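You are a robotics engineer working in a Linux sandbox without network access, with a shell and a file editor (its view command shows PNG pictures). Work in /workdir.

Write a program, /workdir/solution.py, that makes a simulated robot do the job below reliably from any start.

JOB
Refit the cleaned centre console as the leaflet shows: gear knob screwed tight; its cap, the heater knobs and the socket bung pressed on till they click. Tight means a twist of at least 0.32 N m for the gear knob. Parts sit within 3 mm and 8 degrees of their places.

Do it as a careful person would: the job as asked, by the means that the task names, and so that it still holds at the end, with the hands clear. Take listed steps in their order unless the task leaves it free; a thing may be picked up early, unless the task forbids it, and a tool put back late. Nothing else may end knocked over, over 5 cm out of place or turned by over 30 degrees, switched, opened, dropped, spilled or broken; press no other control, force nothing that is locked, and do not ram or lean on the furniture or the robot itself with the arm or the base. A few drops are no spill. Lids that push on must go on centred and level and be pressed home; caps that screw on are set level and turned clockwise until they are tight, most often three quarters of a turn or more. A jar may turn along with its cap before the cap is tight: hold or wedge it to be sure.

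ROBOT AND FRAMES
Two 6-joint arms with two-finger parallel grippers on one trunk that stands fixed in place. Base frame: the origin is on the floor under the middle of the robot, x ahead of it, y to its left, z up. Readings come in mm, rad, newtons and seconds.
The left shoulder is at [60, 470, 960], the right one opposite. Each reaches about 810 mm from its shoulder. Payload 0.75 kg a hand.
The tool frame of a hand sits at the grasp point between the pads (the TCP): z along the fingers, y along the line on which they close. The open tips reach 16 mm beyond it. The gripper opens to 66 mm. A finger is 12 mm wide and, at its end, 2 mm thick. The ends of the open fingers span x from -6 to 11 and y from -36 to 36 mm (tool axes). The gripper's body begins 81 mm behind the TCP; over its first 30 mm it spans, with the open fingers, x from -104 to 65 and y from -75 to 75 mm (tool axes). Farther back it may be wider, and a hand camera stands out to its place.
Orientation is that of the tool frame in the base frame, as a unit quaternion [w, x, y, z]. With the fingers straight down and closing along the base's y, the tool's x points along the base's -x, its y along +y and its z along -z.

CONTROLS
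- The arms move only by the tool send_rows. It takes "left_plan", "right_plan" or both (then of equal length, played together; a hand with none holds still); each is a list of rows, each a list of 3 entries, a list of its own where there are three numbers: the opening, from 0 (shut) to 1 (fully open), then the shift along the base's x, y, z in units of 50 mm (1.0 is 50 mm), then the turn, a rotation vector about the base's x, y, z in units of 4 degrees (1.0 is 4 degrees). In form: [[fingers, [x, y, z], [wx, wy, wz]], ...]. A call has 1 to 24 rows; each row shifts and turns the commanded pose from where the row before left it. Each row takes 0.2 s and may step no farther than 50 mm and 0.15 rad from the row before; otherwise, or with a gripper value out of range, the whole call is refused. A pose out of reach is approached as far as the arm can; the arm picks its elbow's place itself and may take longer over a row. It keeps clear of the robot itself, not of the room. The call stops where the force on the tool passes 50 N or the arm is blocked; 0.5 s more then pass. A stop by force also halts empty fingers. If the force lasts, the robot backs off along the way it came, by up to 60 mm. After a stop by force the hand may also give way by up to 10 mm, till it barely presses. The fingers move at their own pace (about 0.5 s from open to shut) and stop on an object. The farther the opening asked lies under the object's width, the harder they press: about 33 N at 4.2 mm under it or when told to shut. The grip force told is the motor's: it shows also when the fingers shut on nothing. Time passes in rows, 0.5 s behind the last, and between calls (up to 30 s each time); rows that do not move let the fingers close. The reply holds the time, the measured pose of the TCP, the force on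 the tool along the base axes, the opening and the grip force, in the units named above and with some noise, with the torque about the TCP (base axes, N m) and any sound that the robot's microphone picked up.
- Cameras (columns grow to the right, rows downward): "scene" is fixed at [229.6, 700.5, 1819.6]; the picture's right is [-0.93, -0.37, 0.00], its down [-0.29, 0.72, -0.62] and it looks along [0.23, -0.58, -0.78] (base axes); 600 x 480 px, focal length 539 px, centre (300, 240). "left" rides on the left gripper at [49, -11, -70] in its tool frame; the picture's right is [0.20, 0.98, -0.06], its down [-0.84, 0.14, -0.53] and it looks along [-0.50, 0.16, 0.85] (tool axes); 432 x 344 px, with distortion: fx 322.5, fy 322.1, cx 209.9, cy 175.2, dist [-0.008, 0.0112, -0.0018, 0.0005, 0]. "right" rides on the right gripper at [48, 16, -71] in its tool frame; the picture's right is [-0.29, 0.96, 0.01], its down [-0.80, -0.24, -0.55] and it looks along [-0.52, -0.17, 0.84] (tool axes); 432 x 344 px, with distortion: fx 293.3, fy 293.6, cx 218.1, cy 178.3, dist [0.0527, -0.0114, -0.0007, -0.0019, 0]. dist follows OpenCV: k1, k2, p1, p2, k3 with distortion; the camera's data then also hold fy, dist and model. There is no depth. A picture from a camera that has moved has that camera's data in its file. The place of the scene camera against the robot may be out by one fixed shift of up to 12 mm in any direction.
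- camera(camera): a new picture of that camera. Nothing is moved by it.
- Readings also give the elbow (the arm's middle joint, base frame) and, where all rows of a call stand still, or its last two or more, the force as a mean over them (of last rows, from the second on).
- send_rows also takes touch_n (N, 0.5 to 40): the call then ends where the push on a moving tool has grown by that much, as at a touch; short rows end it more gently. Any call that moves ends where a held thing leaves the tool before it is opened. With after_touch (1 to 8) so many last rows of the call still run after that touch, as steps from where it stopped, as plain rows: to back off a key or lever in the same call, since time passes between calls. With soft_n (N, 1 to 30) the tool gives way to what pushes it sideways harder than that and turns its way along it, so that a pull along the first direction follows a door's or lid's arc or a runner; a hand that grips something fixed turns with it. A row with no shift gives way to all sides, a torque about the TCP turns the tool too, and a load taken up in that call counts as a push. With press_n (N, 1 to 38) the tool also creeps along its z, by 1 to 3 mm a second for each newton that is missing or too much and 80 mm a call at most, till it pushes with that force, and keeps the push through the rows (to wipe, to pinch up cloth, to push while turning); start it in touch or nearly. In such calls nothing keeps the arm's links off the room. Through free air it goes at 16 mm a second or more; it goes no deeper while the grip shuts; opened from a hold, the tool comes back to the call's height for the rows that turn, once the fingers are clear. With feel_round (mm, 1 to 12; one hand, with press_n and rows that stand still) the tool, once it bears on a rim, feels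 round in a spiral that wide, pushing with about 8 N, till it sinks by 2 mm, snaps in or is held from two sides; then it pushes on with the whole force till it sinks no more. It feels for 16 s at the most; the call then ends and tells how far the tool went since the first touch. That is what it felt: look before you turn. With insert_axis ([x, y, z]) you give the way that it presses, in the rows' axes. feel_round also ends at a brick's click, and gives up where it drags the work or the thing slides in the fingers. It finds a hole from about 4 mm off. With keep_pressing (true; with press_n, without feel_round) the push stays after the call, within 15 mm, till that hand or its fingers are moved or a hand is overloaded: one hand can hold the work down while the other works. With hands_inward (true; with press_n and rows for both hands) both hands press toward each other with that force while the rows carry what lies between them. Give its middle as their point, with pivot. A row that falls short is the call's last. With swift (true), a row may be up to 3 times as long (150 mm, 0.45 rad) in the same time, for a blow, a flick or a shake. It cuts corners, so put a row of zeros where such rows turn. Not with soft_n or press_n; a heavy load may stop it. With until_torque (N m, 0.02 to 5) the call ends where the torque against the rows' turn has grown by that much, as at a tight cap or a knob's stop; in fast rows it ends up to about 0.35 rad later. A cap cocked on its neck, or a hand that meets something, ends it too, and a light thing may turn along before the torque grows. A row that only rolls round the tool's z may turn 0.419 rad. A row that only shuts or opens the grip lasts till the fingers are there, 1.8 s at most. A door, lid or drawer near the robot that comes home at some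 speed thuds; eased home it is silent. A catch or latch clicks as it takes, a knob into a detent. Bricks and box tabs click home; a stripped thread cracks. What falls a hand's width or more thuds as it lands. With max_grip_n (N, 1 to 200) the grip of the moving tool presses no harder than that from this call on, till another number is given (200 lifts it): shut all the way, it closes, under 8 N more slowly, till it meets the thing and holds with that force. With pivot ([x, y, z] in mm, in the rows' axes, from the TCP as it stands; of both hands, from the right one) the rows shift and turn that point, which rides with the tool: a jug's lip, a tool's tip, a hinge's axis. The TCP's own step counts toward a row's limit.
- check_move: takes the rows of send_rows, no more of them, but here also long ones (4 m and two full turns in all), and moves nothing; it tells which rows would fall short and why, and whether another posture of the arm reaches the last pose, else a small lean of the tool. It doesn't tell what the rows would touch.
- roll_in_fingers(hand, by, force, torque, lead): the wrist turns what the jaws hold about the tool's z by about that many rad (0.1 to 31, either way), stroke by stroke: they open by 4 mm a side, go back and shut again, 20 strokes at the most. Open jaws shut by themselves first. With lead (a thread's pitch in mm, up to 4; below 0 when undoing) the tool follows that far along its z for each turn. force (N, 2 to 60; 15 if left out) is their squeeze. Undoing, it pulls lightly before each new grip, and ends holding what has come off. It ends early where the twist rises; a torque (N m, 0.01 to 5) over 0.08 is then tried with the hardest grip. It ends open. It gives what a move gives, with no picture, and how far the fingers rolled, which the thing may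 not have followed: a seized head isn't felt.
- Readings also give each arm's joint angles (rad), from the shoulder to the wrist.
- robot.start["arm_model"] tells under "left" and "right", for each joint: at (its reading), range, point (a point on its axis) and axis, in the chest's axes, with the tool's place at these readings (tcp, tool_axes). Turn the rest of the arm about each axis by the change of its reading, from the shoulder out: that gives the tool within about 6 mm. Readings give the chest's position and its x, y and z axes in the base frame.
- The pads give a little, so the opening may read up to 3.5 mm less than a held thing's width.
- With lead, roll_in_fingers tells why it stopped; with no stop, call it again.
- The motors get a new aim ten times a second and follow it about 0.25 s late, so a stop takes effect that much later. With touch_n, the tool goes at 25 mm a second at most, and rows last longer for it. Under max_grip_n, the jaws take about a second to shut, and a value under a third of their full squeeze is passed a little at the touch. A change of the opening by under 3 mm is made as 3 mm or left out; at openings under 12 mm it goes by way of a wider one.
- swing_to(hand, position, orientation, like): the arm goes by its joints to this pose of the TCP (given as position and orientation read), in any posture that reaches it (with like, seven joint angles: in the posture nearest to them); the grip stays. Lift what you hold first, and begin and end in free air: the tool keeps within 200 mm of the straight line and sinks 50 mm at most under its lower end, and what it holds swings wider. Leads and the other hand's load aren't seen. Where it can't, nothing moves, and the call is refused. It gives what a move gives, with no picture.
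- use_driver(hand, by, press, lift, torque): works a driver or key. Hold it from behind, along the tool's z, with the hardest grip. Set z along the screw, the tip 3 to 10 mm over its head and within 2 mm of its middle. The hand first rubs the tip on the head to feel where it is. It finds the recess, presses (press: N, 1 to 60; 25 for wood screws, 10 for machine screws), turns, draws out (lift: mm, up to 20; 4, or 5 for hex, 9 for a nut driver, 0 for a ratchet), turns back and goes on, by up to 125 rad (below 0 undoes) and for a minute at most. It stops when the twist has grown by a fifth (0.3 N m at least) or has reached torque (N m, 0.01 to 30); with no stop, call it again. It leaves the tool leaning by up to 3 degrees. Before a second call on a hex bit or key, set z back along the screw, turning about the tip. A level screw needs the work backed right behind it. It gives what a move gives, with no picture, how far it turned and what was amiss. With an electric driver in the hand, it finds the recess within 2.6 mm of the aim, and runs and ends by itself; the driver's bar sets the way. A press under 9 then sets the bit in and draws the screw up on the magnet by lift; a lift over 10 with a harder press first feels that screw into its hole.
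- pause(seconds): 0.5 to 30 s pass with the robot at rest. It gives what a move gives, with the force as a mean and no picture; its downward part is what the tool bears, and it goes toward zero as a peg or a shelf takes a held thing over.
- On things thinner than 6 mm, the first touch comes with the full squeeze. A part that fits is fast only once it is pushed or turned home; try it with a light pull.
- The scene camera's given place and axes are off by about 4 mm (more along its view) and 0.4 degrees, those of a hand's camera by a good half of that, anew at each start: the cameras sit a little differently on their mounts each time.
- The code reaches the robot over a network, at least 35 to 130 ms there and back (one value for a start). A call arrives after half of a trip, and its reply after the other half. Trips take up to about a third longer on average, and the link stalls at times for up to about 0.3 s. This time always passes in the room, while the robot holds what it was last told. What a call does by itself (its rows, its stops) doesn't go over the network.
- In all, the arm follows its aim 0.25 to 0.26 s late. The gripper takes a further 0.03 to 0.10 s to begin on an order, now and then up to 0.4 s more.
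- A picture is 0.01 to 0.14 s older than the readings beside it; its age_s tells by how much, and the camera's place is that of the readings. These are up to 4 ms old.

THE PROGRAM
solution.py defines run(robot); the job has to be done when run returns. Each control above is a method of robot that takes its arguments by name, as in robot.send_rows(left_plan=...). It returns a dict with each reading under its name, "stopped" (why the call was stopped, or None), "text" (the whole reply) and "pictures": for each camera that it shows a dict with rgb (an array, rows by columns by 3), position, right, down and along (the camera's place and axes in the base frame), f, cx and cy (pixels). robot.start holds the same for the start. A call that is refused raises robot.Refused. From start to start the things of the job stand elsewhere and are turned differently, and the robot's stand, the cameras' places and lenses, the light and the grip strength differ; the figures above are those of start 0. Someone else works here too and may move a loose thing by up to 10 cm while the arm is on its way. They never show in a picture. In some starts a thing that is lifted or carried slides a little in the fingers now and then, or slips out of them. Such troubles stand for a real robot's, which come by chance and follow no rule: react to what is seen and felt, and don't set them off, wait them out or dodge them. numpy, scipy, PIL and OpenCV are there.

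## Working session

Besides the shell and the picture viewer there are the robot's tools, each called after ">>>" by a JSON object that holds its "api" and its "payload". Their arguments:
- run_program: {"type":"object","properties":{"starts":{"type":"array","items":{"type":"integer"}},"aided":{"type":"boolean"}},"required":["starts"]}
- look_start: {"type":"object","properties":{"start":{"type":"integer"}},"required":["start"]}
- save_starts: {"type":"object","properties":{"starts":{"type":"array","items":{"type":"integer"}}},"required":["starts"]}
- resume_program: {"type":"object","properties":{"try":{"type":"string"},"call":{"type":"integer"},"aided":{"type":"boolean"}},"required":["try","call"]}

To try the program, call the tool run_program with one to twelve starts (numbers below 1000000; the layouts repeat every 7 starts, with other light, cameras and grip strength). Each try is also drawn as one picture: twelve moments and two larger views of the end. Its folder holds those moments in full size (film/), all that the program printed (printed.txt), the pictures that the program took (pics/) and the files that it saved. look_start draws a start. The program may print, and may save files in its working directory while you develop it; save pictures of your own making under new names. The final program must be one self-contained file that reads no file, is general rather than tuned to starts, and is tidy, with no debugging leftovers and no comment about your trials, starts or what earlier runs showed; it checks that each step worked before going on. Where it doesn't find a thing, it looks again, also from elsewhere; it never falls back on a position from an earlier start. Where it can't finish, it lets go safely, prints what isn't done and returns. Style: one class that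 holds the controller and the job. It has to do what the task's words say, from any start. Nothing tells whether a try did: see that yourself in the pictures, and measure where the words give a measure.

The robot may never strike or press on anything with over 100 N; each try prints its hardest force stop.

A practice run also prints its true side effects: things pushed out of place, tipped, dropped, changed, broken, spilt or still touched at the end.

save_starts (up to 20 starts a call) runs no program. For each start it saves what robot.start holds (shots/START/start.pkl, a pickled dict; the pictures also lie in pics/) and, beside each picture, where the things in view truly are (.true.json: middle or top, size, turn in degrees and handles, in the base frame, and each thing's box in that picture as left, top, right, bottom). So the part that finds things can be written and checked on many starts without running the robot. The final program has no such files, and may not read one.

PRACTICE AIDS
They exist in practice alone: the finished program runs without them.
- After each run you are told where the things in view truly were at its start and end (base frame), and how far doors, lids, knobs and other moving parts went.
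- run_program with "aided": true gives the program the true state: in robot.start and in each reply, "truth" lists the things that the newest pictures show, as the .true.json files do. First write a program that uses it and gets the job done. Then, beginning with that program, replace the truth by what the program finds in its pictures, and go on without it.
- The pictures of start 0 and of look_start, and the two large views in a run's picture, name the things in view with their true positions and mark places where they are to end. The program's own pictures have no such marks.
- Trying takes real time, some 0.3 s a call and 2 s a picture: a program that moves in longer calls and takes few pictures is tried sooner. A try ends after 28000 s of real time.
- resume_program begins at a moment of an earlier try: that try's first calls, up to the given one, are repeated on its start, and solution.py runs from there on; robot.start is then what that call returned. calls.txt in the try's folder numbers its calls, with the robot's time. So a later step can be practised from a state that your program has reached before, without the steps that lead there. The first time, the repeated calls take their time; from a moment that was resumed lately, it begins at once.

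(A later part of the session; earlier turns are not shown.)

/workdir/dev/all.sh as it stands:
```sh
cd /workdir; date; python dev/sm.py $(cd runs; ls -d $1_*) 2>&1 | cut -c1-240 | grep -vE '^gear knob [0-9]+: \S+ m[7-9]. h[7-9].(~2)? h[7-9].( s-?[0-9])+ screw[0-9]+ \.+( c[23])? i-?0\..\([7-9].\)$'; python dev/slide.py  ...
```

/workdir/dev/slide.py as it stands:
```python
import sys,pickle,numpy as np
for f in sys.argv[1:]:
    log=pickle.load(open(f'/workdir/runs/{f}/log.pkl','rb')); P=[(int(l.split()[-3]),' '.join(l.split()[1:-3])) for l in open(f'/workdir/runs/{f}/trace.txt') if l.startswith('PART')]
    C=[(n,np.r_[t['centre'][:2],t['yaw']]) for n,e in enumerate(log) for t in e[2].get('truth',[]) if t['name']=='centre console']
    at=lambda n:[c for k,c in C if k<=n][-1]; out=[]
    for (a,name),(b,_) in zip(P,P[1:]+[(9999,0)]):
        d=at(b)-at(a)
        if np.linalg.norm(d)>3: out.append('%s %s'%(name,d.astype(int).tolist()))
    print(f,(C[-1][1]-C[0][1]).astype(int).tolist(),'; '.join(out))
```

```bash
cd /workdir && bash dev/all.sh 044
```

```text
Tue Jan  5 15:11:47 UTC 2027
== 044_start114
yellow switch 272: L0/0.3(rest) m96 h96 h97 s-0 R20/2.0 m92 h95 h88 s18 s17 h93 s12 s0 c3 i0.6(99)
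orange switch 367: R16/2.2 m97 h99 h96 s18 s16 h95 s14 s0 i0.1(99)
heater knob 463: L24/3.0 m95 L24/2.9 m93 h95 h90 s2 snap P25 i0.9(94)
gaiter 665: R36/2.7 m86 h76 h74 s29 s4 h48~4 s11 s0 i0.2(70)
knob cap 1161: R36/5.9 m87 h77 h37 s2 snap P14 i0.8(93)
== 044_start115
green switch 90: L0/0.3(rest) m40!93 SEARCH93 L0/0.3(rest) m93 L0/0.3(rest) m83 h93 h90 s-1 R28/2.7 m82 h97 h94 s0 i0.4(97)
yellow switch 389: L4/0.4(rest) m86 L4/0.4(rest) m86 h96 h95 s0 R4/1.1 m93 h99 h91 s1 i0.1(100)
heater knob 602: L40/7.3 m86 h80 h77 s12 h83 s15 s10 s6 <661 2 (left): F 50 N (the readings are from after the stop None> P2 i0.5(91) s4 snap P13 i0.4(90)
== 044_start116
green switch 74: L20/4.0 m13!77 SEARCH77 L24/3.3 m94 h90 h91 s1 i0.2(97)
orange switch 342: L32/4.2 m95 h98 h89 s16 s14 h90 s12 s-0 i-0.2(96)
socket bung 400: L50/5.2(rest) m87 h47 h72 s-0 L8/1.0 m91 h90 h90 s10 s5 snap P22 i-0.2(95)
== 044_start117
yellow switch 195: L0/0.3(rest) m97 h95 h94~2 creep!216 s2 R20/1.9 m96 h94 h90 c2 s0 i0.6(99)
white switch 270: L0/0.4(rest) m87 L0/0.4(rest) m85 h96 h96 s2 R12/1.3 m98 h95 h95 s12 s0 i1.4(99)
orange switch 354: L0/0.2(rest) m96 h95 h96 s2 R8/1.2 m98 h99 h98~2 s0 i0.5(99)
heater knob 472: L8/0.9 m01!474 SEARCH474 L8/0.9 m89 h93 h92 s10 s2 snap P14 i0.0(87)
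heater knob 508: L0/0.6 m89 h94 h90 snap s-0 P14 i-0.1(87)
coin holder 616: R0/1.0 m96 R0/1.1 m96 h93 h94 s-0 i-0.1(96)
collar 699: L20/3.0 m98 h92 h91 s1 i0.4(65)
knob cap 1022: R28/3.8 m96 h82 h76 s6 h76 s2 snap P24 i0.9(92)
== 044_start118
yellow switch 189: L0/0.3(rest) m87 h04!201 L0/0.3(rest) m09!207 SEARCH207 L0/0.2(rest) m87 h96 h96 s0 R28/2.6 m93 h95 h90 s12 s0 i0.6(99)
collar 749: L28/3.8 m96 h94 h90 s21 s-0 i0.4(68)
== 044_start119
white switch 185: L0/0.3(rest) m88 h97 h97 s1 R24/2.1 m96 h97 h95~4 s12 s1 i0.6(100)
orange switch 330: L4/0.3(rest) m91 L4/0.3(rest) m93 h99 h99 s0 R8/1.2 m32!383 SEARCH383 R16/2.0 m96 h99 h96~4 s13 s0 i0.3(98)
heater knob 512: L16/1.4 m94 h95~2 h96 s11 s1 snap P32 i0.4(94)
heater knob 560: L4/0.7 m91 L4/0.8 m90 h92 h83 s11 s1 snap P31 i0.7(91)
coin holder 702: R4/1.0 m96 R4/1.0 m96 h93 h93 s-0 i0.4(96)
collar 784: L40/4.6 m91 h70 h72 s1 i0.8(69)
gear knob 819: R32/1.9 m91 h76 h81~3 s0 screw846 ............................ i-0.0(87)
== 044_start120
green switch 262: R12/2.1 m02!264 SEARCH264 R12/2.2 m91 creep!292 R12/2.3 m85 creep!307 R12/2.3 m87 creep!322 R12/2.3 m86 creep!338 R12/2.3 m83 creep!354 R12/2.3 m86 creep!370 R12/2.3 m86 creep!386 R12/2.3 m87 creep!402 R12/2.3 m84 creep!41
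== 044_start121
white switch 74: L46/5.4 m19!77 SEARCH77 L46/5.1 m93 h88 h88 s12 s0 i0.4(99)
red switch 148: L20/2.7 m95 h99 h88~2 s13 s-0 i0.5(98)
green switch 190: L0/0.3(rest) m81 h95 h99 s-1 R32/3.1 m80 h97 h87~2 s12 s0 i0.6(96)
collar 658: L44/5.7 m86 h78 h76 s24 s21 h78 s-0 i-0.1(76)
knob cap 1105: R32/5.2 m87 h81 h70~5 s2 snap P28 i0.5(92)
== 044_start122
yellow switch 375: L4/0.4(rest) m91 h97 h95 s0 R4/1.1 m96 R4/1.1 m95 R4/1.1 m95 h99 h94 s1 i0.1(99)
coin holder 830: R0/1.0 m100 h96 h97 s0 i0.5(98)
knob cap 1283: R28/3.4 m97 h88 h88 snap s0 P14 i0.9(94)
== 044_start123
green switch 75: L20/4.0 m89 h99 h96~2 s0 i0.1(96)
blue switch 107: L12/2.0 m22!109 SEARCH109 L12/1.8 m97 h99 h95 creep!134 s0 i0.1(97)
red switch 153: L4/1.5 m98 L4/1.4 m97 h99 h95 s0 i0.1(99)
white switch 275: L0/0.3(rest) m98 h97 h97 s-0 R20/2.2 m95 h99 h89~3 s12 s0 i-0.2(100)
orange switch 352: L32/4.2 m95 h99 h91 creep!375 s-0 i-0.4(99)
socket bung 391: L50/5.2(rest) m84 h76~3 h74 s-0 L8/1.0 m88 h91 h90 s12 snap P26 i0.0(95)
heater knob 474: aside heater knob m90 h92 h82 s-0 L16/1.9 m95 h95 h94 s2 snap P24 i0.4(96)
heater knob 545: L4/0.8 m93 h92~3 h96 s1 snap P21 i-0.0(94)
gaiter 724: R36/2.6 m94 h82 h87~3 s23 s3 s-1 i-0.3(79)
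== 044_start124
knob cap 1034: R28/3.6 m96 h83~3 h71 s4 snap P24 i1.1(92)
== 044_start125
cup liner 614: R4/1.6 m95 R4/1.6 m94 R4/1.6 m95 h86 h69 s31 P38 i1.0(95)
collar 767: L28/3.6 m86 h92 h79 s-0 i0.2(69)
knob cap 1169: R28/3.8 m96 h81 h45 s2 snap P20 i0.3(93)
044_start115 [-13, -7, 0] gear knob [-15, -6, 0]
044_start119 [7, 5, 0] gear knob [0, 6, 0]
044_start122 [-25, -8, -4] gear knob [-26, -7, -4]
114: 4 0 82 ; 115: 4 0 76 ; 116: 4 0 102 ; 117: 4 0 89 ; 118: 4 0 78 ; 119: 4 0 83 ; 120: 0 0 ; 121: 4 0 110 ; 122: 4 0 82 ; 123: 4 0 91 ; 124: 4 0 82 ; 125: 4 0 80 ; 
```

```bash
cd /workdir; ls; ls dev src; wc -l src/*; cat dev/rep.py; cat dev/all.sh
```

```text
a.png
dev
o0096h.jpg
o0174h.jpg
o0340h.jpg
o0356h.jpg
o0363h.jpg
o0366h.jpg
o0370h.jpg
o0372h.jpg
o0373h.jpg
o0380h.jpg
o0411h.jpg
o0427h.jpg
o0555h.jpg
o0639h.jpg
o0649h.jpg
o0652h.jpg
o0711h.jpg
o0733h.jpg
o0859h.jpg
o0882h.jpg
o1121h.jpg
pics
runs
shots
solution.py
src
start0
tmp
dev:
all.sh
base.py
build.py
dbg.py
drops.py
ed.py
geo.py
lib.py
mont.py
rep.py
slide.py
sm.py
svl.py
topple.py
x1.py
x2.py
x3.py
x4.py
x5.py
x6.py
x7.py
x8.py
x9.py

src:
a_math.py
b_shapes.py
c_vision.py
d_things.py
e_arm.py
k_control.py
l_look.py
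m_plan.py
n_survey.py
o_work.py
   122 src/a_math.py
   158 src/b_shapes.py
   269 src/c_vision.py
   145 src/d_things.py
   141 src/e_arm.py
   247 src/k_control.py
   176 src/l_look.py
   109 src/m_plan.py
   237 src/n_survey.py
   366 src/o_work.py
  1970 total
"""helpers to go through a recorded try offline"""
import sys,pickle,time,glob
sys.path[:0]=['/workdir','/workdir/dev']
from solution import *
import solution as S
from mont import mont
from lib import draw, gn
class Replay:
    def __init__(s,folder):
        s.folder=folder; s.log=pickle.load(open(f'/workdir/runs/{folder}/log.pkl','rb')); s.states=pickle.load(open(f'/workdir/runs/{folder}/states.pkl','rb'))
        s.trace=open(f'/workdir/runs/{folder}/trace.txt').read().split('\n')
    def at(s,n,after=False):
        """the controller as kept last before (or first after) call n, with the readings of call n"""
        J=object.__new__(ConsoleFitter); ks=sorted(s.states)
        k=min([k for k in ks if k>=n] or ks[-1:]) if after else max([k for k in ks if k<=n] or ks[:1])
        vars(J).update(pickle.loads(s.states[k]))
        for p in J.parts: p.kind=[k for k in KINDS if k.name==p.kind.name][0]
        for _,_,r in s.log[max(0,n-8):n+1]: J.readings.update(r)
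        J.robot=Record(log=s.log[:n+1],camera=lambda camera: s.log[n][2]); return J
    def view(s,n,after=False):
        J=s.at(n,after); return J,J.look(s.log[n][1]['camera'])
class Player:
    def __init__(s,log,n): s.all=log; s.log=log[:n+1]
    def __getattr__(s,name):
        def call(**kw):
            e=s.all[len(s.log)]; assert e[0]==name,(len(s.log),e[0],name); s.log.append(e); return e[2]
        return call
def steps(f,a,b,h,name=None):
    R=f if isinstance(f,Replay) else Replay(f); J=R.at(a)
    for n in range(a,b+1):
        k,kw,r=R.log[n]; J.readings.update(r)
        if k=='camera':
            print(n,'cam',[(np.round(t['centre'],1).tolist(),t['tilt']) for t in r.get('truth',[]) if t['name']==name]); continue
        p=kw.get(h+'_plan')
        if p: print(n,len(p),'%.0f'%(66*p[-1][0]),np.sum([x[1] for x in p],0)*50,carry(J.tool(h),[3,0,12]),np.round(r[h+'_force']),r[h+'_finger_gap'],r.get('heard',''))
def joints(R,a,b,h):
    """command less reading less sag, in mrad, for each call from a kept state on"""
    J=R.at(a); C=J.arms[h].command.copy(); last=J.angles(h)
    for n in range(a+1,b+1):
        k,kw,r=R.log[n]; J.readings.update(r); p=kw.get(h+'_plan')
        if not p: continue
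        for x in p: C[:3,3]+=np.array(x[1])*50; C[:3,:3]=Rotation.from_rotvec(np.array(x[2])*4*DEG).as_matrix()@C[:3,:3]
        q=J.angles(h); print(n,len(p),'dq',np.round((q-last)*1000).astype(int),'err',np.round((arm_angles(h,C)-q+joint_give(q,ARM_WEIGHTS))*1000).astype(int),carry(J.tool(h),[3,0,3]).round(1),np.round(r[h+'_force']).astype(int),r[h+'_finger_gap']); last=q
cd /workdir; date; python dev/sm.py $(cd runs; ls -d $1_*) 2>&1 | cut -c1-240 | grep -vE '^gear knob [0-9]+: \S+ m[7-9]. h[7-9].(~2)? h[7-9].( s-?[0-9])+ screw[0-9]+ \.+( c[23])? i-?0\..\([7-9].\)$'; python dev/slide.py $(cd runs; ls -d $1_*) | grep '] [a-z]'; for d in runs/$1_*; do echo -n "${d##*start}:" $(grep -c snap $d/trace.txt) $(grep -c pop $d/trace.txt) $(grep -h thud $d/trace.txt) $(grep ' turn ' $d/trace.txt | tail -1 | grep -oE '[0-9]+\] [0-9.]+$' | cut -d']' -f1) "; "; done
```

```bash
cd /workdir; cat src/k_control.py src/e_arm.py
```

```text
# ---------------------------------------------------------------- the controller and the job

class ConsoleFitter:
    """Drives both arms and refits the console."""

    def __init__(self, robot):
        self.robot = robot
        self.readings = dict(robot.start)
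        self.first_estimate = np.array([0.0] * 30 + [0, 0, 0, 0, 1])
        self.estimate, self.doubt = self.first_estimate.copy(), np.diag(FIRST_DOUBT ** 2)
        self.sightings = []
        self.slide = 0.0
        self.sounds = ""
        self.parts = []
        self.fixtures = []
        self.screens = []
        self.ground = np.empty((0, 3))
        self.arms = {}
        for hand in SHOULDERS:
            mount = inverse(self.read_pose(hand)) @ make_view(robot.start["pictures"][hand]).stated
            self.arms[hand] = Record(command=self.felt_command(hand), heading=np.zeros(6), gap=FULL_GAP, mount=mount, greys=[],
                                     part=None, hold=None, grip=None, origin=None, parked=False)

    # ------------------------------------------------------------ what is known

    @property
    def scale(self):
        return self.estimate[34]

    @property
    def table(self):
        return self.estimate[32] - CONSOLE_HEIGHT * self.scale

    @property
    def clicked(self):
        return self.sounds.rfind("snap") > self.sounds.rfind("pop")

    def bench(self, margin=0):
        return block(np.eye(4), (2000, 2000), self.table + margin)

    def on_console(self, x=0.0, y=0.0, z=0.0):
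        return console_pose(self.estimate) @ shift(x * self.scale, y * self.scale, z * self.scale)

    def read_pose(self, hand):
        pose = shift(*self.readings[hand + "_position"])
        pose[:3, :3] = Rotation.from_quat(np.roll(self.readings[hand + "_orientation"], -1)).as_matrix()
        return pose

    def angles(self, hand):
        return arm_angles(hand, self.read_pose(hand))

    def gap(self, hand):
        return self.readings[hand + "_finger_gap"]

    def push(self, hand):
        return self.readings[hand + "_force"][2]

    def felt_command(self, hand):
        """About the commanded pose that holds the soft arm where it is, with the push that it has."""
        return arm_pose(hand, self.angles(hand) - joint_give(self.angles(hand), ARM_WEIGHTS - self.push(hand) * UP))

    def tool(self, hand, angles=None):
        """The tool's true pose, now or at these read angles."""
        return true_pose(hand, self.angles(hand) if angles is None else angles, self.estimate[ARM_ERRORS[hand]])

    def angles_for(self, hand, pose):
        """The angles that are read when the tool truly is at this pose."""
        errors = self.estimate[ARM_ERRORS[hand]]
        return arm_angles(hand, shift(*-errors[6:]) @ pose) - errors[:6]

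    def mount(self, hand):
        return as_pose(self.estimate[MOUNT_ERRORS[hand]]) @ self.arms[hand].mount

    def reaches(self, hand, pose):
        angles = self.angles_for(hand, pose)
        return bool(np.all((angles > LOWEST_ANGLES) & (angles < HIGHEST_ANGLES - 0.05)))

    def skin(self, part, pose=None):
        return carry(part.pose if pose is None else pose, part.kind.skin * self.scale)

    def lying(self, kind, tilt, spin=0.0):
        """The pose of a part that rests on the ground with some tilt, its middle over the origin."""
        pose = turn_y(tilt) @ turn_z(spin) @ shift(z=-kind.height * self.scale / 2)
        return shift(z=-carry(pose, kind.skin * self.scale)[:, 2].min()) @ pose if tilt else turn_z(spin)

    def obstacles(self, ignored=None):
        """Blocks for everything that stands on the table."""
        lever = self.on_console(LEVER_X, 0, LEVER_TOP)
        blocks = self.fixtures + [block(self.on_console(), CONSOLE_HALF * self.scale, self.estimate[32], 12),
                                  block(lever, (6, 6), lever[2, 3], 6)]
        for y in (-SPINDLE_Y, SPINDLE_Y):
            spindle = self.on_console(HEATER_X, y, SPINDLE_TOP)
            blocks.append(block(spindle, (4, 4), spindle[2, 3], 4))
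        for part in self.parts:
            if not (part is ignored or part.lost or any(part is arm.part for arm in self.arms.values())):
                middle = part.pose @ shift(z=part.kind.height * self.scale / 2)
                half = np.hypot(part.kind.half, toppled(middle) * part.kind.height / 2) * self.scale
                blocks.append(block(middle, half, self.skin(part)[:, 2].max(), half[0] * part.kind.round))
        return blocks

    def room(self, pose, balls, blocks):
        """The least distance of balls that ride on the tool from the blocks."""
        return (block_distances(blocks, carry(pose, balls[:, :3])) - balls[:, 3]).min()

    # ------------------------------------------------------------ moving

    def send(self, hand, commands, **options):
        """Takes the commanded pose through these poses; tells whether all rows ran and the arm went with them."""
        arm, rows = self.arms[hand], []
        for command in commands:
            rows += rows_between(arm.command, command, arm.gap / FULL_GAP)
            arm.command = command
        arm.parked = False
        for first in range(0, len(rows), 24):
            reply = self.robot.send_rows(**{hand + "_plan": rows[first:first + 24]}, **options)
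            self.readings.update(reply)
            self.sounds += reply.get("heard", "")
            if reply["stopped"]:
                arm.command = self.read_pose(hand)
                return False
        felt = self.felt_command(hand)
        if norm((felt - arm.command)[:3, 3]) > 40 + abs(self.push(hand)) and "out of reach" not in self.readings["text"]:
            arm.command = felt
            return False
        return True

    def follow(self, hand, path, learn=0.7, press=0.0, **options):
        """Goes through joint angles, leading each joint by its sag and its friction; what is missed is made up next time."""
        arm, commands = self.arms[hand], []
        start = last = self.angles(hand)
        for angles in path:
            moves = np.abs(angles - last) > 0.0006
            arm.heading = np.where(moves, np.sign(angles - last), arm.heading)
            last = np.where(moves, angles, last)
            commands.append(arm_pose(hand, angles - joint_give(angles, ARM_WEIGHTS - press * UP) + JOINT_PLAY * arm.heading))
        done = self.send(hand, commands, **options)
        if done:
            reached = self.read_pose(hand)
            meant = arm_pose(hand, self.angles(hand) + learn * (path[-1] - self.angles(hand)) * (last != start))
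            missed = as_step(inverse(meant) @ reached)
            arm.command = arm.command @ as_pose(missed / max(1, norm(missed[:3]) / 8, norm(missed[3:]) / 0.04))
        return done

    def glide(self, hand, goal, pace=10.0, **options):
        """Goes straight to a pose, by so many mm a row."""
        start = self.tool(hand)
        step = as_step(inverse(start) @ goal)
        count = int(max(norm(step[:3]), 200 * norm(step[3:])) / pace) + 1
        return self.follow(hand, [self.angles_for(hand, blend(start, goal, (n + 1) / count)) for n in range(count)], **options)

    def miss(self, hand, goal, way, point=(0, 0, 12)):
        """How far a point that rides on the tool still has to go along a way, and how far it is to the side."""
        offset = carry(self.tool(hand), point) - carry(goal, point)
        return -offset @ way, offset - (offset @ way) * way

    def swung(self, hand, way, aside):
        """The commanded pose moved across a way by the wrist alone, whose joints stick least."""
        x, y, _ = np.linalg.solve(np.column_stack([self.tool(hand)[:3, :2], way]), aside) / HAND
        return self.arms[hand].command @ shift(z=-HAND) @ as_pose([0, 0, 0, -y, x, 0]) @ shift(z=HAND)

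    def nudge(self, hand, way, length, aside=(0, 0, 0)):
        return self.send(hand, [shift(*way * length) @ self.swung(hand, way, aside)])

    def stir(self, hand, radius):
        """Takes the fingertips once round a small level circle."""
        commands = [self.swung(hand, -UP, point) for point in circle(0, 0, 0, radius, 8)[:, :3]]
        return self.send(hand, commands + [self.arms[hand].command])

    def creep(self, hand, goal, way, point=(0, 0, 12), within=0.8):
        """Goes the last millimetres to a pose in small, corrected steps; tells whether it got there."""
        spare = self.miss(hand, goal, way, point)[0] + 9
        for _ in range(12):
            ahead, aside = self.miss(hand, goal, way, point)
            if spare < 0 or ahead < 1.2 and norm(aside) < within or ahead < -2.5 or self.push(hand) > 20:
                break
            length = np.clip(0.6 * ahead, 1.5, 6) if ahead > 1.2 else 0
            spare -= length
            if not self.nudge(hand, way, length, -0.6 * aside * (norm(aside) > 0.4)):
                return False
        return self.miss(hand, goal, way, point)[0] < 3

    def lean_on(self, hand, rest, force):
        """Presses down with about this force, from a commanded pose at which the tool just touches."""
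        return self.send(hand, [arm_pose(hand, arm_angles(hand, rest) + joint_give(self.angles(hand), (0, 0, force)))] * 2)

    def ease(self, hand):
        """Takes the push off, but not so far that the hand would pull."""
        for _ in range(7):
            if self.push(hand) > 7:
                self.lean_on(hand, self.arms[hand].command, max(0.9 * (5 - self.push(hand)), -10))

    def unload(self, hand):
        """Takes the push off till the tool begins to rise."""
        self.ease(hand)
        start = self.tool(hand)[2, 3]
        for _ in range(8):
            if self.tool(hand)[2, 3] > start + 0.4 or not self.nudge(hand, UP, 2):
                break

    def raised(self, hand, pose, height):
        """The pose lifted to a height, and drawn towards the shoulder as far as the arm's reach needs."""
        pose = shift(z=max(height - pose[2, 3], 0)) @ pose
        inward = shift(*3 * unit((SHOULDERS[hand] - pose[:3, 3])[:2]))
        for _ in range(80):
            if self.angles_for(hand, pose)[2] > LOWEST_ANGLES[2] - 0.03:
                break
            pose = inward @ pose
        return pose

    def travel(self, hand, goal):
        """Goes to a pose by the lowest way that keeps well clear of everything."""
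        for other, arm in self.arms.items():
            if other != hand and not arm.parked:
                self.park(other)
        return self.hop(hand, goal)

    def hop(self, hand, goal):
        arm, start = self.arms[hand], self.tool(hand)
        balls = gripper_balls(max(arm.gap, self.gap(hand)))
        if arm.part:
            balls = np.vstack([balls, np.pad(self.skin(arm.part, arm.hold), ((0, 0), (0, 1)))])
        blocks = self.obstacles() + [self.bench()]
        ends = [(pose[:3, 3], self.room(pose, balls, blocks) - 4) for pose in (start, goal)]
        for height in min(start[2, 3], goal[2, 3]) + np.arange(0, 226, 25):
            stops = [self.angles_for(hand, pose) for pose in
                     (start, self.raised(hand, start, height), self.raised(hand, goal, height), goal)]
            path = []
            for first, second in zip(stops, stops[1:]):
                step = as_step(inverse(self.tool(hand, first)) @ self.tool(hand, second))
                count = int(max(norm(step[:3]) / 28, norm(step[3:]) / 0.1) + 1.5)
                path += [first + (second - first) * np.sin(np.pi / 2 * (n + 1) / count) ** 2 for n in range(count)]
            if all(self.room(pose, balls, blocks) > min(25, *(room + 0.15 * norm(pose[:3, 3] - end) for end, room in ends))
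                   for pose in (self.tool(hand, angles) for angles in path)):
                break
        return self.follow(hand, path, learn=0.5)

    def park(self, hand):
        """Takes an arm out of the other's way and out of the scene camera's view."""
        point = SHOULDERS[hand] * [1, 1.2, 1] + [250, 0, 70]
        self.hop(hand, leaning_tool(point, 0, 0))
        self.arms[hand].parked = True

    def set_gap(self, hand, gap, **options):
        arm = self.arms[hand]
        arm.gap = float(np.clip(gap, 0, FULL_GAP))
        self.send(hand, [arm.command] * 3, **options)

# ---------------------------------------------------------------- the arms

SHOULDERS = {"left": np.array([60.0, 470.0, 960.0]), "right": np.array([60.0, -470.0, 960.0])}
BENCH_MIDDLE = np.array([530.0, 0.0, 740.0])  # only where the first search is centred
ELBOW_AHEAD, UPPER_ARM, FOREARM, HAND = 60.0, 300.0, 300.0, 199.8
LOWEST_ANGLES = np.array([-2.0, -1.2, 0.56, -1.6, 0.1, -2.9])
HIGHEST_ANGLES = np.array([2.0, 1.24, 2.7, 1.6, 2.1, 2.9])
JOINT_PLAY = np.array([4.5, 13.5, 7.5, 2.8, 2.5, 4.2]) / 1000
JOINT_STIFFNESS = np.array([300, 300, 300, 80, 80, 80]) * 1000.0
ARM_WEIGHTS = (14.3, 4.9, 2.2)
FULL_GAP = 66.0
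# Ways to reach out: how far the fingers lean, and by how many mm they stop short of a part's middle.
STRETCHES = [(lean * DEG, short) for lean in np.r_[0:44:4, 44:57:2] for short in range(0, 15 if lean > 50 else 1, 2)]
# Ways in which a part may have moved in the fingers: degrees about the pads and about its axis, and mm downward.
SLIDES = ((0, 0, 0), (0, -8, 0), (0, 8, 0), (0, 0, 10), (-15, 0, 0), (15, 0, 0), (0, 0, 20), (-30, 0, 0), (30, 0, 0))


def arm_frames(hand, angles):
    """The poses of elbow, wrist and tool at these joint angles: waist, shoulder, elbow, forearm roll, wrist pitch and roll."""
    elbow = shift(*SHOULDERS[hand]) @ turn_z(angles[0]) @ turn_y(angles[1]) @ shift(ELBOW_AHEAD, 0, UPPER_ARM) @ turn_y(angles[2])
    wrist = elbow @ shift(z=FOREARM) @ turn_z(angles[3]) @ turn_y(angles[4]) @ turn_z(angles[5])
    return elbow, wrist, wrist @ shift(z=HAND)


def arm_pose(hand, angles):
    return arm_frames(hand, angles)[2]


def joint_give(angles, weights):
    """How far each joint gives under weights (N) that hang at the elbow, the wrist and the tool."""
    energy = [np.array(arm_frames("left", angles + 1e-4 * step))[:, 2, 3] @ weights for step in np.eye(7, 6)]
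    return (energy[6] - energy[:6]) / 1e-4 / JOINT_STIFFNESS


def arm_angles(hand, pose):
    """The joint angles for a pose of the tool; out of reach, those of the stretched arm."""
    wrist = pose[:3, 3] - HAND * pose[:3, 2] - SHOULDERS[hand]
    upper, crank = np.hypot(ELBOW_AHEAD, UPPER_ARM), np.arctan2(ELBOW_AHEAD, UPPER_ARM)
    bend = np.arccos(np.clip((wrist @ wrist - upper ** 2 - FOREARM ** 2) / (2 * upper * FOREARM), -1, 1))
    waist = np.arctan2(wrist[1], wrist[0])
    shoulder = (np.arctan2(norm(wrist[:2]), wrist[2]) - crank
                - np.arctan2(FOREARM * np.sin(bend), upper + FOREARM * np.cos(bend)))
    m = (turn_z(waist) @ turn_y(shoulder + bend + crank)).T @ pose
    return np.array([waist, shoulder, bend + crank, np.arctan2(m[1, 2], m[0, 2]), np.arccos(np.clip(m[2, 2], -1, 1)),
                     np.arctan2(m[2, 1], -m[2, 0])])


def true_pose(hand, angles, errors):
    """Where the tool truly is at read angles; errors: six of the joints, then a shift of the arm's base."""
    return shift(*errors[6:9]) @ arm_pose(hand, angles + errors[:6])


def leaning_tool(point, heading, lean):
    """The tool at a point, fingers down but leaning so that they point towards the heading; they close level."""
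    return shift(*point) @ turn_z(heading) @ turn_y(-lean) @ FINGERS_DOWN


def bearing(hand, point):
    return np.arctan2(point[1] - SHOULDERS[hand][1], point[0] - SHOULDERS[hand][0])


def rows_between(first, second, opening):
    """Rows of allowed length that take the commanded pose from the first to the second."""
    travel = second[:3, 3] - first[:3, 3]
    turn = first[:3, :3] @ as_step(inverse(first) @ second)[3:]
    count = int(max(norm(travel) / 48, norm(turn) / 0.145)) + 1
    return [[float(opening), (travel / (50 * count)).tolist(), (turn / (4 * DEG * count)).tolist()]] * count


def gripper_balls(gap):
    """Balls (middle and radius, in the tool's frame) that stand for the fingers, the camera and the gripper's body."""
    back = np.array([0, 4, 9, 15, 22, 30, 40, 52, 66, 82.0])
    fingers = [np.column_stack([x, side * (gap / 2 + y), 16 - back, 0 * back]) for side in (-1, 1)
               for x in (-1.8 - 0.36 * back, np.minimum(8.1 + 0.21 * back, 26)) for y in (0.1 * back, 2 + 0.44 * back)]
    camera = [(x, y, -73, 10) for x in (40, 55) for y in (-24, -8, 8, 24)]
    body = [(x, y, z, 12) for x in np.linspace(-93, 54, 10) for y in np.linspace(-64, 64, 9) for z in (-92, -112, -132)
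            if z == -92 or x in (-93, 54) or abs(y) == 64]
    return np.vstack(fingers + [camera, body])


def block(pose, half, top, corner=0.0):
    """An upright obstacle: a rounded rectangle up to a height."""
    return np.array([*pose[:2, 3], yaw_of(pose), half[0] - corner, half[1] - corner, corner, top])


def block_distances(blocks, points):
    """How far each point is from the nearest block."""
    x, y, yaw, half_x, half_y, corner, top = np.array(blocks).T[:, :, None]
    dx, dy = points[:, 0] - x, points[:, 1] - y
    along = np.abs(dx * np.cos(yaw) + dy * np.sin(yaw)) - half_x
    across = np.abs(dy * np.cos(yaw) - dx * np.sin(yaw)) - half_y
    aside = np.hypot(np.maximum(along, 0), np.maximum(across, 0)) + np.minimum(np.maximum(along, across), 0) - corner
    above = points[:, 2] - top
    return (np.hypot(np.maximum(aside, 0), np.maximum(above, 0)) + np.minimum(np.maximum(aside, above), 0)).min(0)


# ---------------------------------------------------------------- self-calibration
# The estimate holds, for each arm, nine errors (see true_pose) and six of its camera's mount, then
# the console's x, y, z and yaw and the scale of all things.

ARM_ERRORS = {"left": slice(0, 9), "right": slice(15, 24)}
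MOUNT_ERRORS = {"left": slice(9, 15), "right": slice(24, 30)}
ARM_DOUBT = [0.8 * DEG, 0.45 * DEG, 0.45 * DEG, 3 * DEG, 2 * DEG, 3.5 * DEG, 5, 5, 4, 3, 3, 4] + [0.25 * DEG] * 3
FIRST_DOUBT = np.array(2 * ARM_DOUBT + [25, 25, 25, 3 * DEG, 0.06])
SLIDING = np.diag([0] * 30 + [1, 1, 0, 1 / 150, 0]) ** 2


def console_pose(estimate):
    return shift(*estimate[30:33]) @ turn_z(estimate[33])


def foreseen(sighting, estimate):
    """The pose in which a hand's camera should see its fingers or the console, at the size it was sought."""
    camera = as_pose(estimate[MOUNT_ERRORS[sighting.hand]]) @ sighting.mount
    if sighting.angles is None:
        return inverse(camera)
    pose = inverse(true_pose(sighting.hand, sighting.angles, estimate[ARM_ERRORS[sighting.hand]]) @ camera) @ console_pose(estimate)
    pose[:3, 3] *= sighting.scale / estimate[34]
    return pose


def linearised(sighting, estimate):
    """How far a sighting is from what is foreseen, and how the latter follows the estimate."""
    back = inverse(foreseen(sighting, estimate))
    jacobian = np.zeros((6, len(estimate)))
    for index in np.r_[ARM_ERRORS[sighting.hand], MOUNT_ERRORS[sighting.hand], 30:35]:
        nudged = estimate.copy()
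        nudged[index] += 1e-5
        jacobian[:, index] = as_step(back @ foreseen(sighting, nudged)) / 1e-5
    return as_step(back @ sighting.pose), jacobian


def updated(estimate, doubt, sighting, about):
    """One step of a Kalman filter, linearised about a given estimate."""
    miss, jacobian = linearised(sighting, about)
    doubt = doubt + SLIDING * sighting.slide ** 2
    gain = np.linalg.solve(jacobian @ doubt @ jacobian.T + sighting.noise, jacobian @ doubt).T
    keep = np.eye(len(estimate)) - gain @ jacobian
    return estimate + gain @ (miss - jacobian @ (estimate - about)), keep @ doubt @ keep.T + gain @ sighting.noise @ gain.T
```

```bash
cd /workdir; cat src/m_plan.py
```

```text
    # ------------------------------------------------------------ choosing grips

    def grip(self, kind, heading, lean, short=0, level=None):
        """A way to hold a part: where the fingers bear on it and the tool's pose, in the part's frame, and their gaps."""
        width = kind.widths[round(heading / (90 * DEG) + 1) % len(kind.widths)] * self.scale
        held, loose, firm = (width - 16, width - 30, width + 4) if kind.hollow else (width - 1, width + 13, 0)
        rise = kind.bite if kind.hollow else 5 * np.sin(lean) + kind.bite * np.cos(lean)
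        contact = turn_z(heading) @ shift(-short, 0, level or kind.tips * self.scale + rise)
        return Record(contact=contact, pose=contact @ leaning_tool((0, 0, 0), 0, lean) @ shift(-3, 0, kind.bite - 16),
                      held=held, loose=loose, firm=firm, heading=heading, lean=lean)

    def strain(self, hand, poses, balls, blocks, slack=0.0):
        """How awkward some poses of the tool are; infinite if one is out of reach or in something's way."""
        angles = []
        for pose in poses:
            angles.append(self.angles_for(hand, pose))
            if np.any(angles[-1] < LOWEST_ANGLES - slack) or np.any(angles[-1] > HIGHEST_ANGLES):
                return np.inf
        room = min(self.room(pose, balls, blocks) for pose in poses)
        if room < 0:
            return np.inf
        _, shoulder, elbow, twist, pitch, roll = min(angles, key=lambda a: a[2])
        return (6 * np.exp(-room / 3) + 30 * np.exp((shoulder - HIGHEST_ANGLES[1]) / 0.015)
                + 2 * np.exp((LOWEST_ANGLES[2] - elbow) / 0.12) + 3 * np.exp(-pitch / 0.25) + 0.2 * twist ** 2 + 0.1 * roll ** 2)

    def feasible(self, hand, pose):
        """Whether a hand that holds a part can go to a pose."""
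        balls, blocks = gripper_balls(self.gap(hand)), self.obstacles() + [self.bench()]
        return self.strain(hand, [shift(z=3) @ pose], balls, blocks, slack=0.14) < np.inf

    def plan(self, part, start, end, entry=0.0, limit=np.inf):
        """The easiest way, cheaper than a limit, for one hand to bring a part from one pose to another; a round part may be turned."""
        kind, blocks = part.kind, self.obstacles(part) + [self.bench()]
        headings = np.array(kind.flats or range(0, 360, 15)) * DEG
        spanned = [self.grip(kind, heading, 0).loose < FULL_GAP for heading in headings]
        barred = np.where((kind.round | np.eye(len(headings), dtype=bool)) & spanned, 0, np.inf)
        best, height = Record(cost=limit, hand=None), entry and entry + kind.mouth * self.scale
        for (lean, short), hand in itertools.product(STRETCHES, self.arms):
            toll = 4 * lean ** 2 + 0.2 * short ** 2 + (entry > 0) * (12 * lean ** 4 * (kind.fit == "click") + 3 * short)
            distance = max(norm((pose[:3, 3] - SHOULDERS[hand])[:2]) for pose in (start, end))
            if toll > best.cost or distance > UPPER_ARM + FOREARM + 220 * np.sin(lean) + 20:
                continue
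            radial = 0 if kind.flats else bearing(hand, start[:3, 3]) - yaw_of(start)
            grips = [self.grip(kind, radial + heading, lean, short) for heading in headings]
            taking, leaving = np.zeros((2, len(grips)))
            for n, grip in enumerate(grips):
                balls, first, last = gripper_balls(grip.loose), start @ grip.pose, end @ grip.pose
                taking[n] = self.strain(hand, [shift(z=4) @ first, first @ shift(z=-15), first @ shift(z=-30)], balls, blocks)
                leaving[n] = self.strain(hand, [shift(z=4) @ last, shift(z=height + 12) @ last, last @ shift(z=-30)], balls, blocks)
            costs = toll + taking[:, None] + leaving + barred
            take, leave = np.unravel_index(costs.argmin(), costs.shape)
            if costs.min() < best.cost:
                best = Record(cost=costs.min(), hand=hand, grip=grips[take], entry=entry, height=height,
                              end=end @ turn_z(grips[leave].heading - grips[take].heading))
        return best

    def resting_spots(self, part, hands=SHOULDERS):
        """Free spots of the bench, well apart, that are nearest to these hands."""
        spots = grid((450, 0, self.table), (250, 300), 10)
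        spots = spots[block_distances(self.obstacles(part), spots + UP) > norm(part.kind.half) * self.scale + 20]
        spots = spots[depth_inside(self.ground, spots) > norm(part.kind.half) * self.scale + 10]
        chosen = []
        for spot in sorted(spots, key=lambda spot: max(norm(spot - SHOULDERS[hand]) for hand in hands)):
            if all(norm(spot - other) > 35 for other in chosen):
                chosen.append(spot)
        return chosen[:6]

    def landings(self, part, hand):
        """Poses in which a hand may leave a toppled part, with their tolls: upright, or near by with its top outward."""
        near, spins = self.resting_spots(part, [hand])[::5], np.arange(0, 360, 30 if part.kind.round else 90) * DEG
        for spot, turn in itertools.product(near + self.resting_spots(part)[:1], range(0, 360, 30)):
            yield shift(*spot) @ turn_z(turn * DEG), 0
        for spot, turn, spin in itertools.product(near, (-110, -60, 60, 110), spins):
            yield shift(*spot) @ turn_z(bearing(hand, spot) + turn * DEG) @ self.lying(part.kind, 90 * DEG, spin), 12 + abs(turn) / 10

    def righting(self, part):
        """A move that stands a toppled part on its foot, or else lays it so that the next one can."""
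        kind, blocks = part.kind, self.obstacles(part) + [self.bench()]
        level = max(min(kind.tips + kind.bite, kind.height - 7) * self.scale, 7)
        best = Record(cost=np.inf, hand=None)
        for hand in () if kind.hollow else self.arms:
            landings = list(self.landings(part, hand))
            for heading, lean in itertools.product(kind.flats or range(0, 360, 15), range(-180, 180, 6)):
                grip = self.grip(kind, heading * DEG, lean * DEG, level=level)
                balls, way = gripper_balls(grip.loose), np.array([grip.pose, grip.pose @ shift(z=-30)])
                taking = self.strain(hand, part.pose @ way, balls, blocks) + 10 * (part.pose @ grip.pose)[2, 1] ** 2
                for end, toll in landings if grip.loose < FULL_GAP else ():
                    cost = taking + toll + (taking + toll < best.cost and self.strain(hand, end @ way, balls, blocks))
                    if cost < best.cost:
                        best = Record(cost=cost, hand=hand, grip=grip, entry=0, height=0, end=end)
        return best

    def route(self, part):
        """A part's next move: to its seat, or to a spot where it can be taken anew, mostly by the other hand."""
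        if toppled(part.pose):
            return self.righting(part)
        seat = self.on_console(*part.seat[:2], THREAD_START if part.kind.fit == "screw" else part.seat[2])
        entry = part.kind.entry * self.scale
        best = self.plan(part, part.pose, seat, entry)
        limit = best.cost - 2.5
        turns = [0] if part.kind.round else range(-60, 61, 20)
        for spot, turn in itertools.product(self.resting_spots(part) if limit > 1 else [], turns):
            rest = shift(*spot) @ turn_z(yaw_of(seat) + turn * DEG)
            second = self.plan(part, rest, seat, entry, limit)
            first = self.plan(part, part.pose, rest, 0, limit - second.cost) if second.hand else second
            if first.hand:
                best, limit = first, first.cost + second.cost
        return best
```

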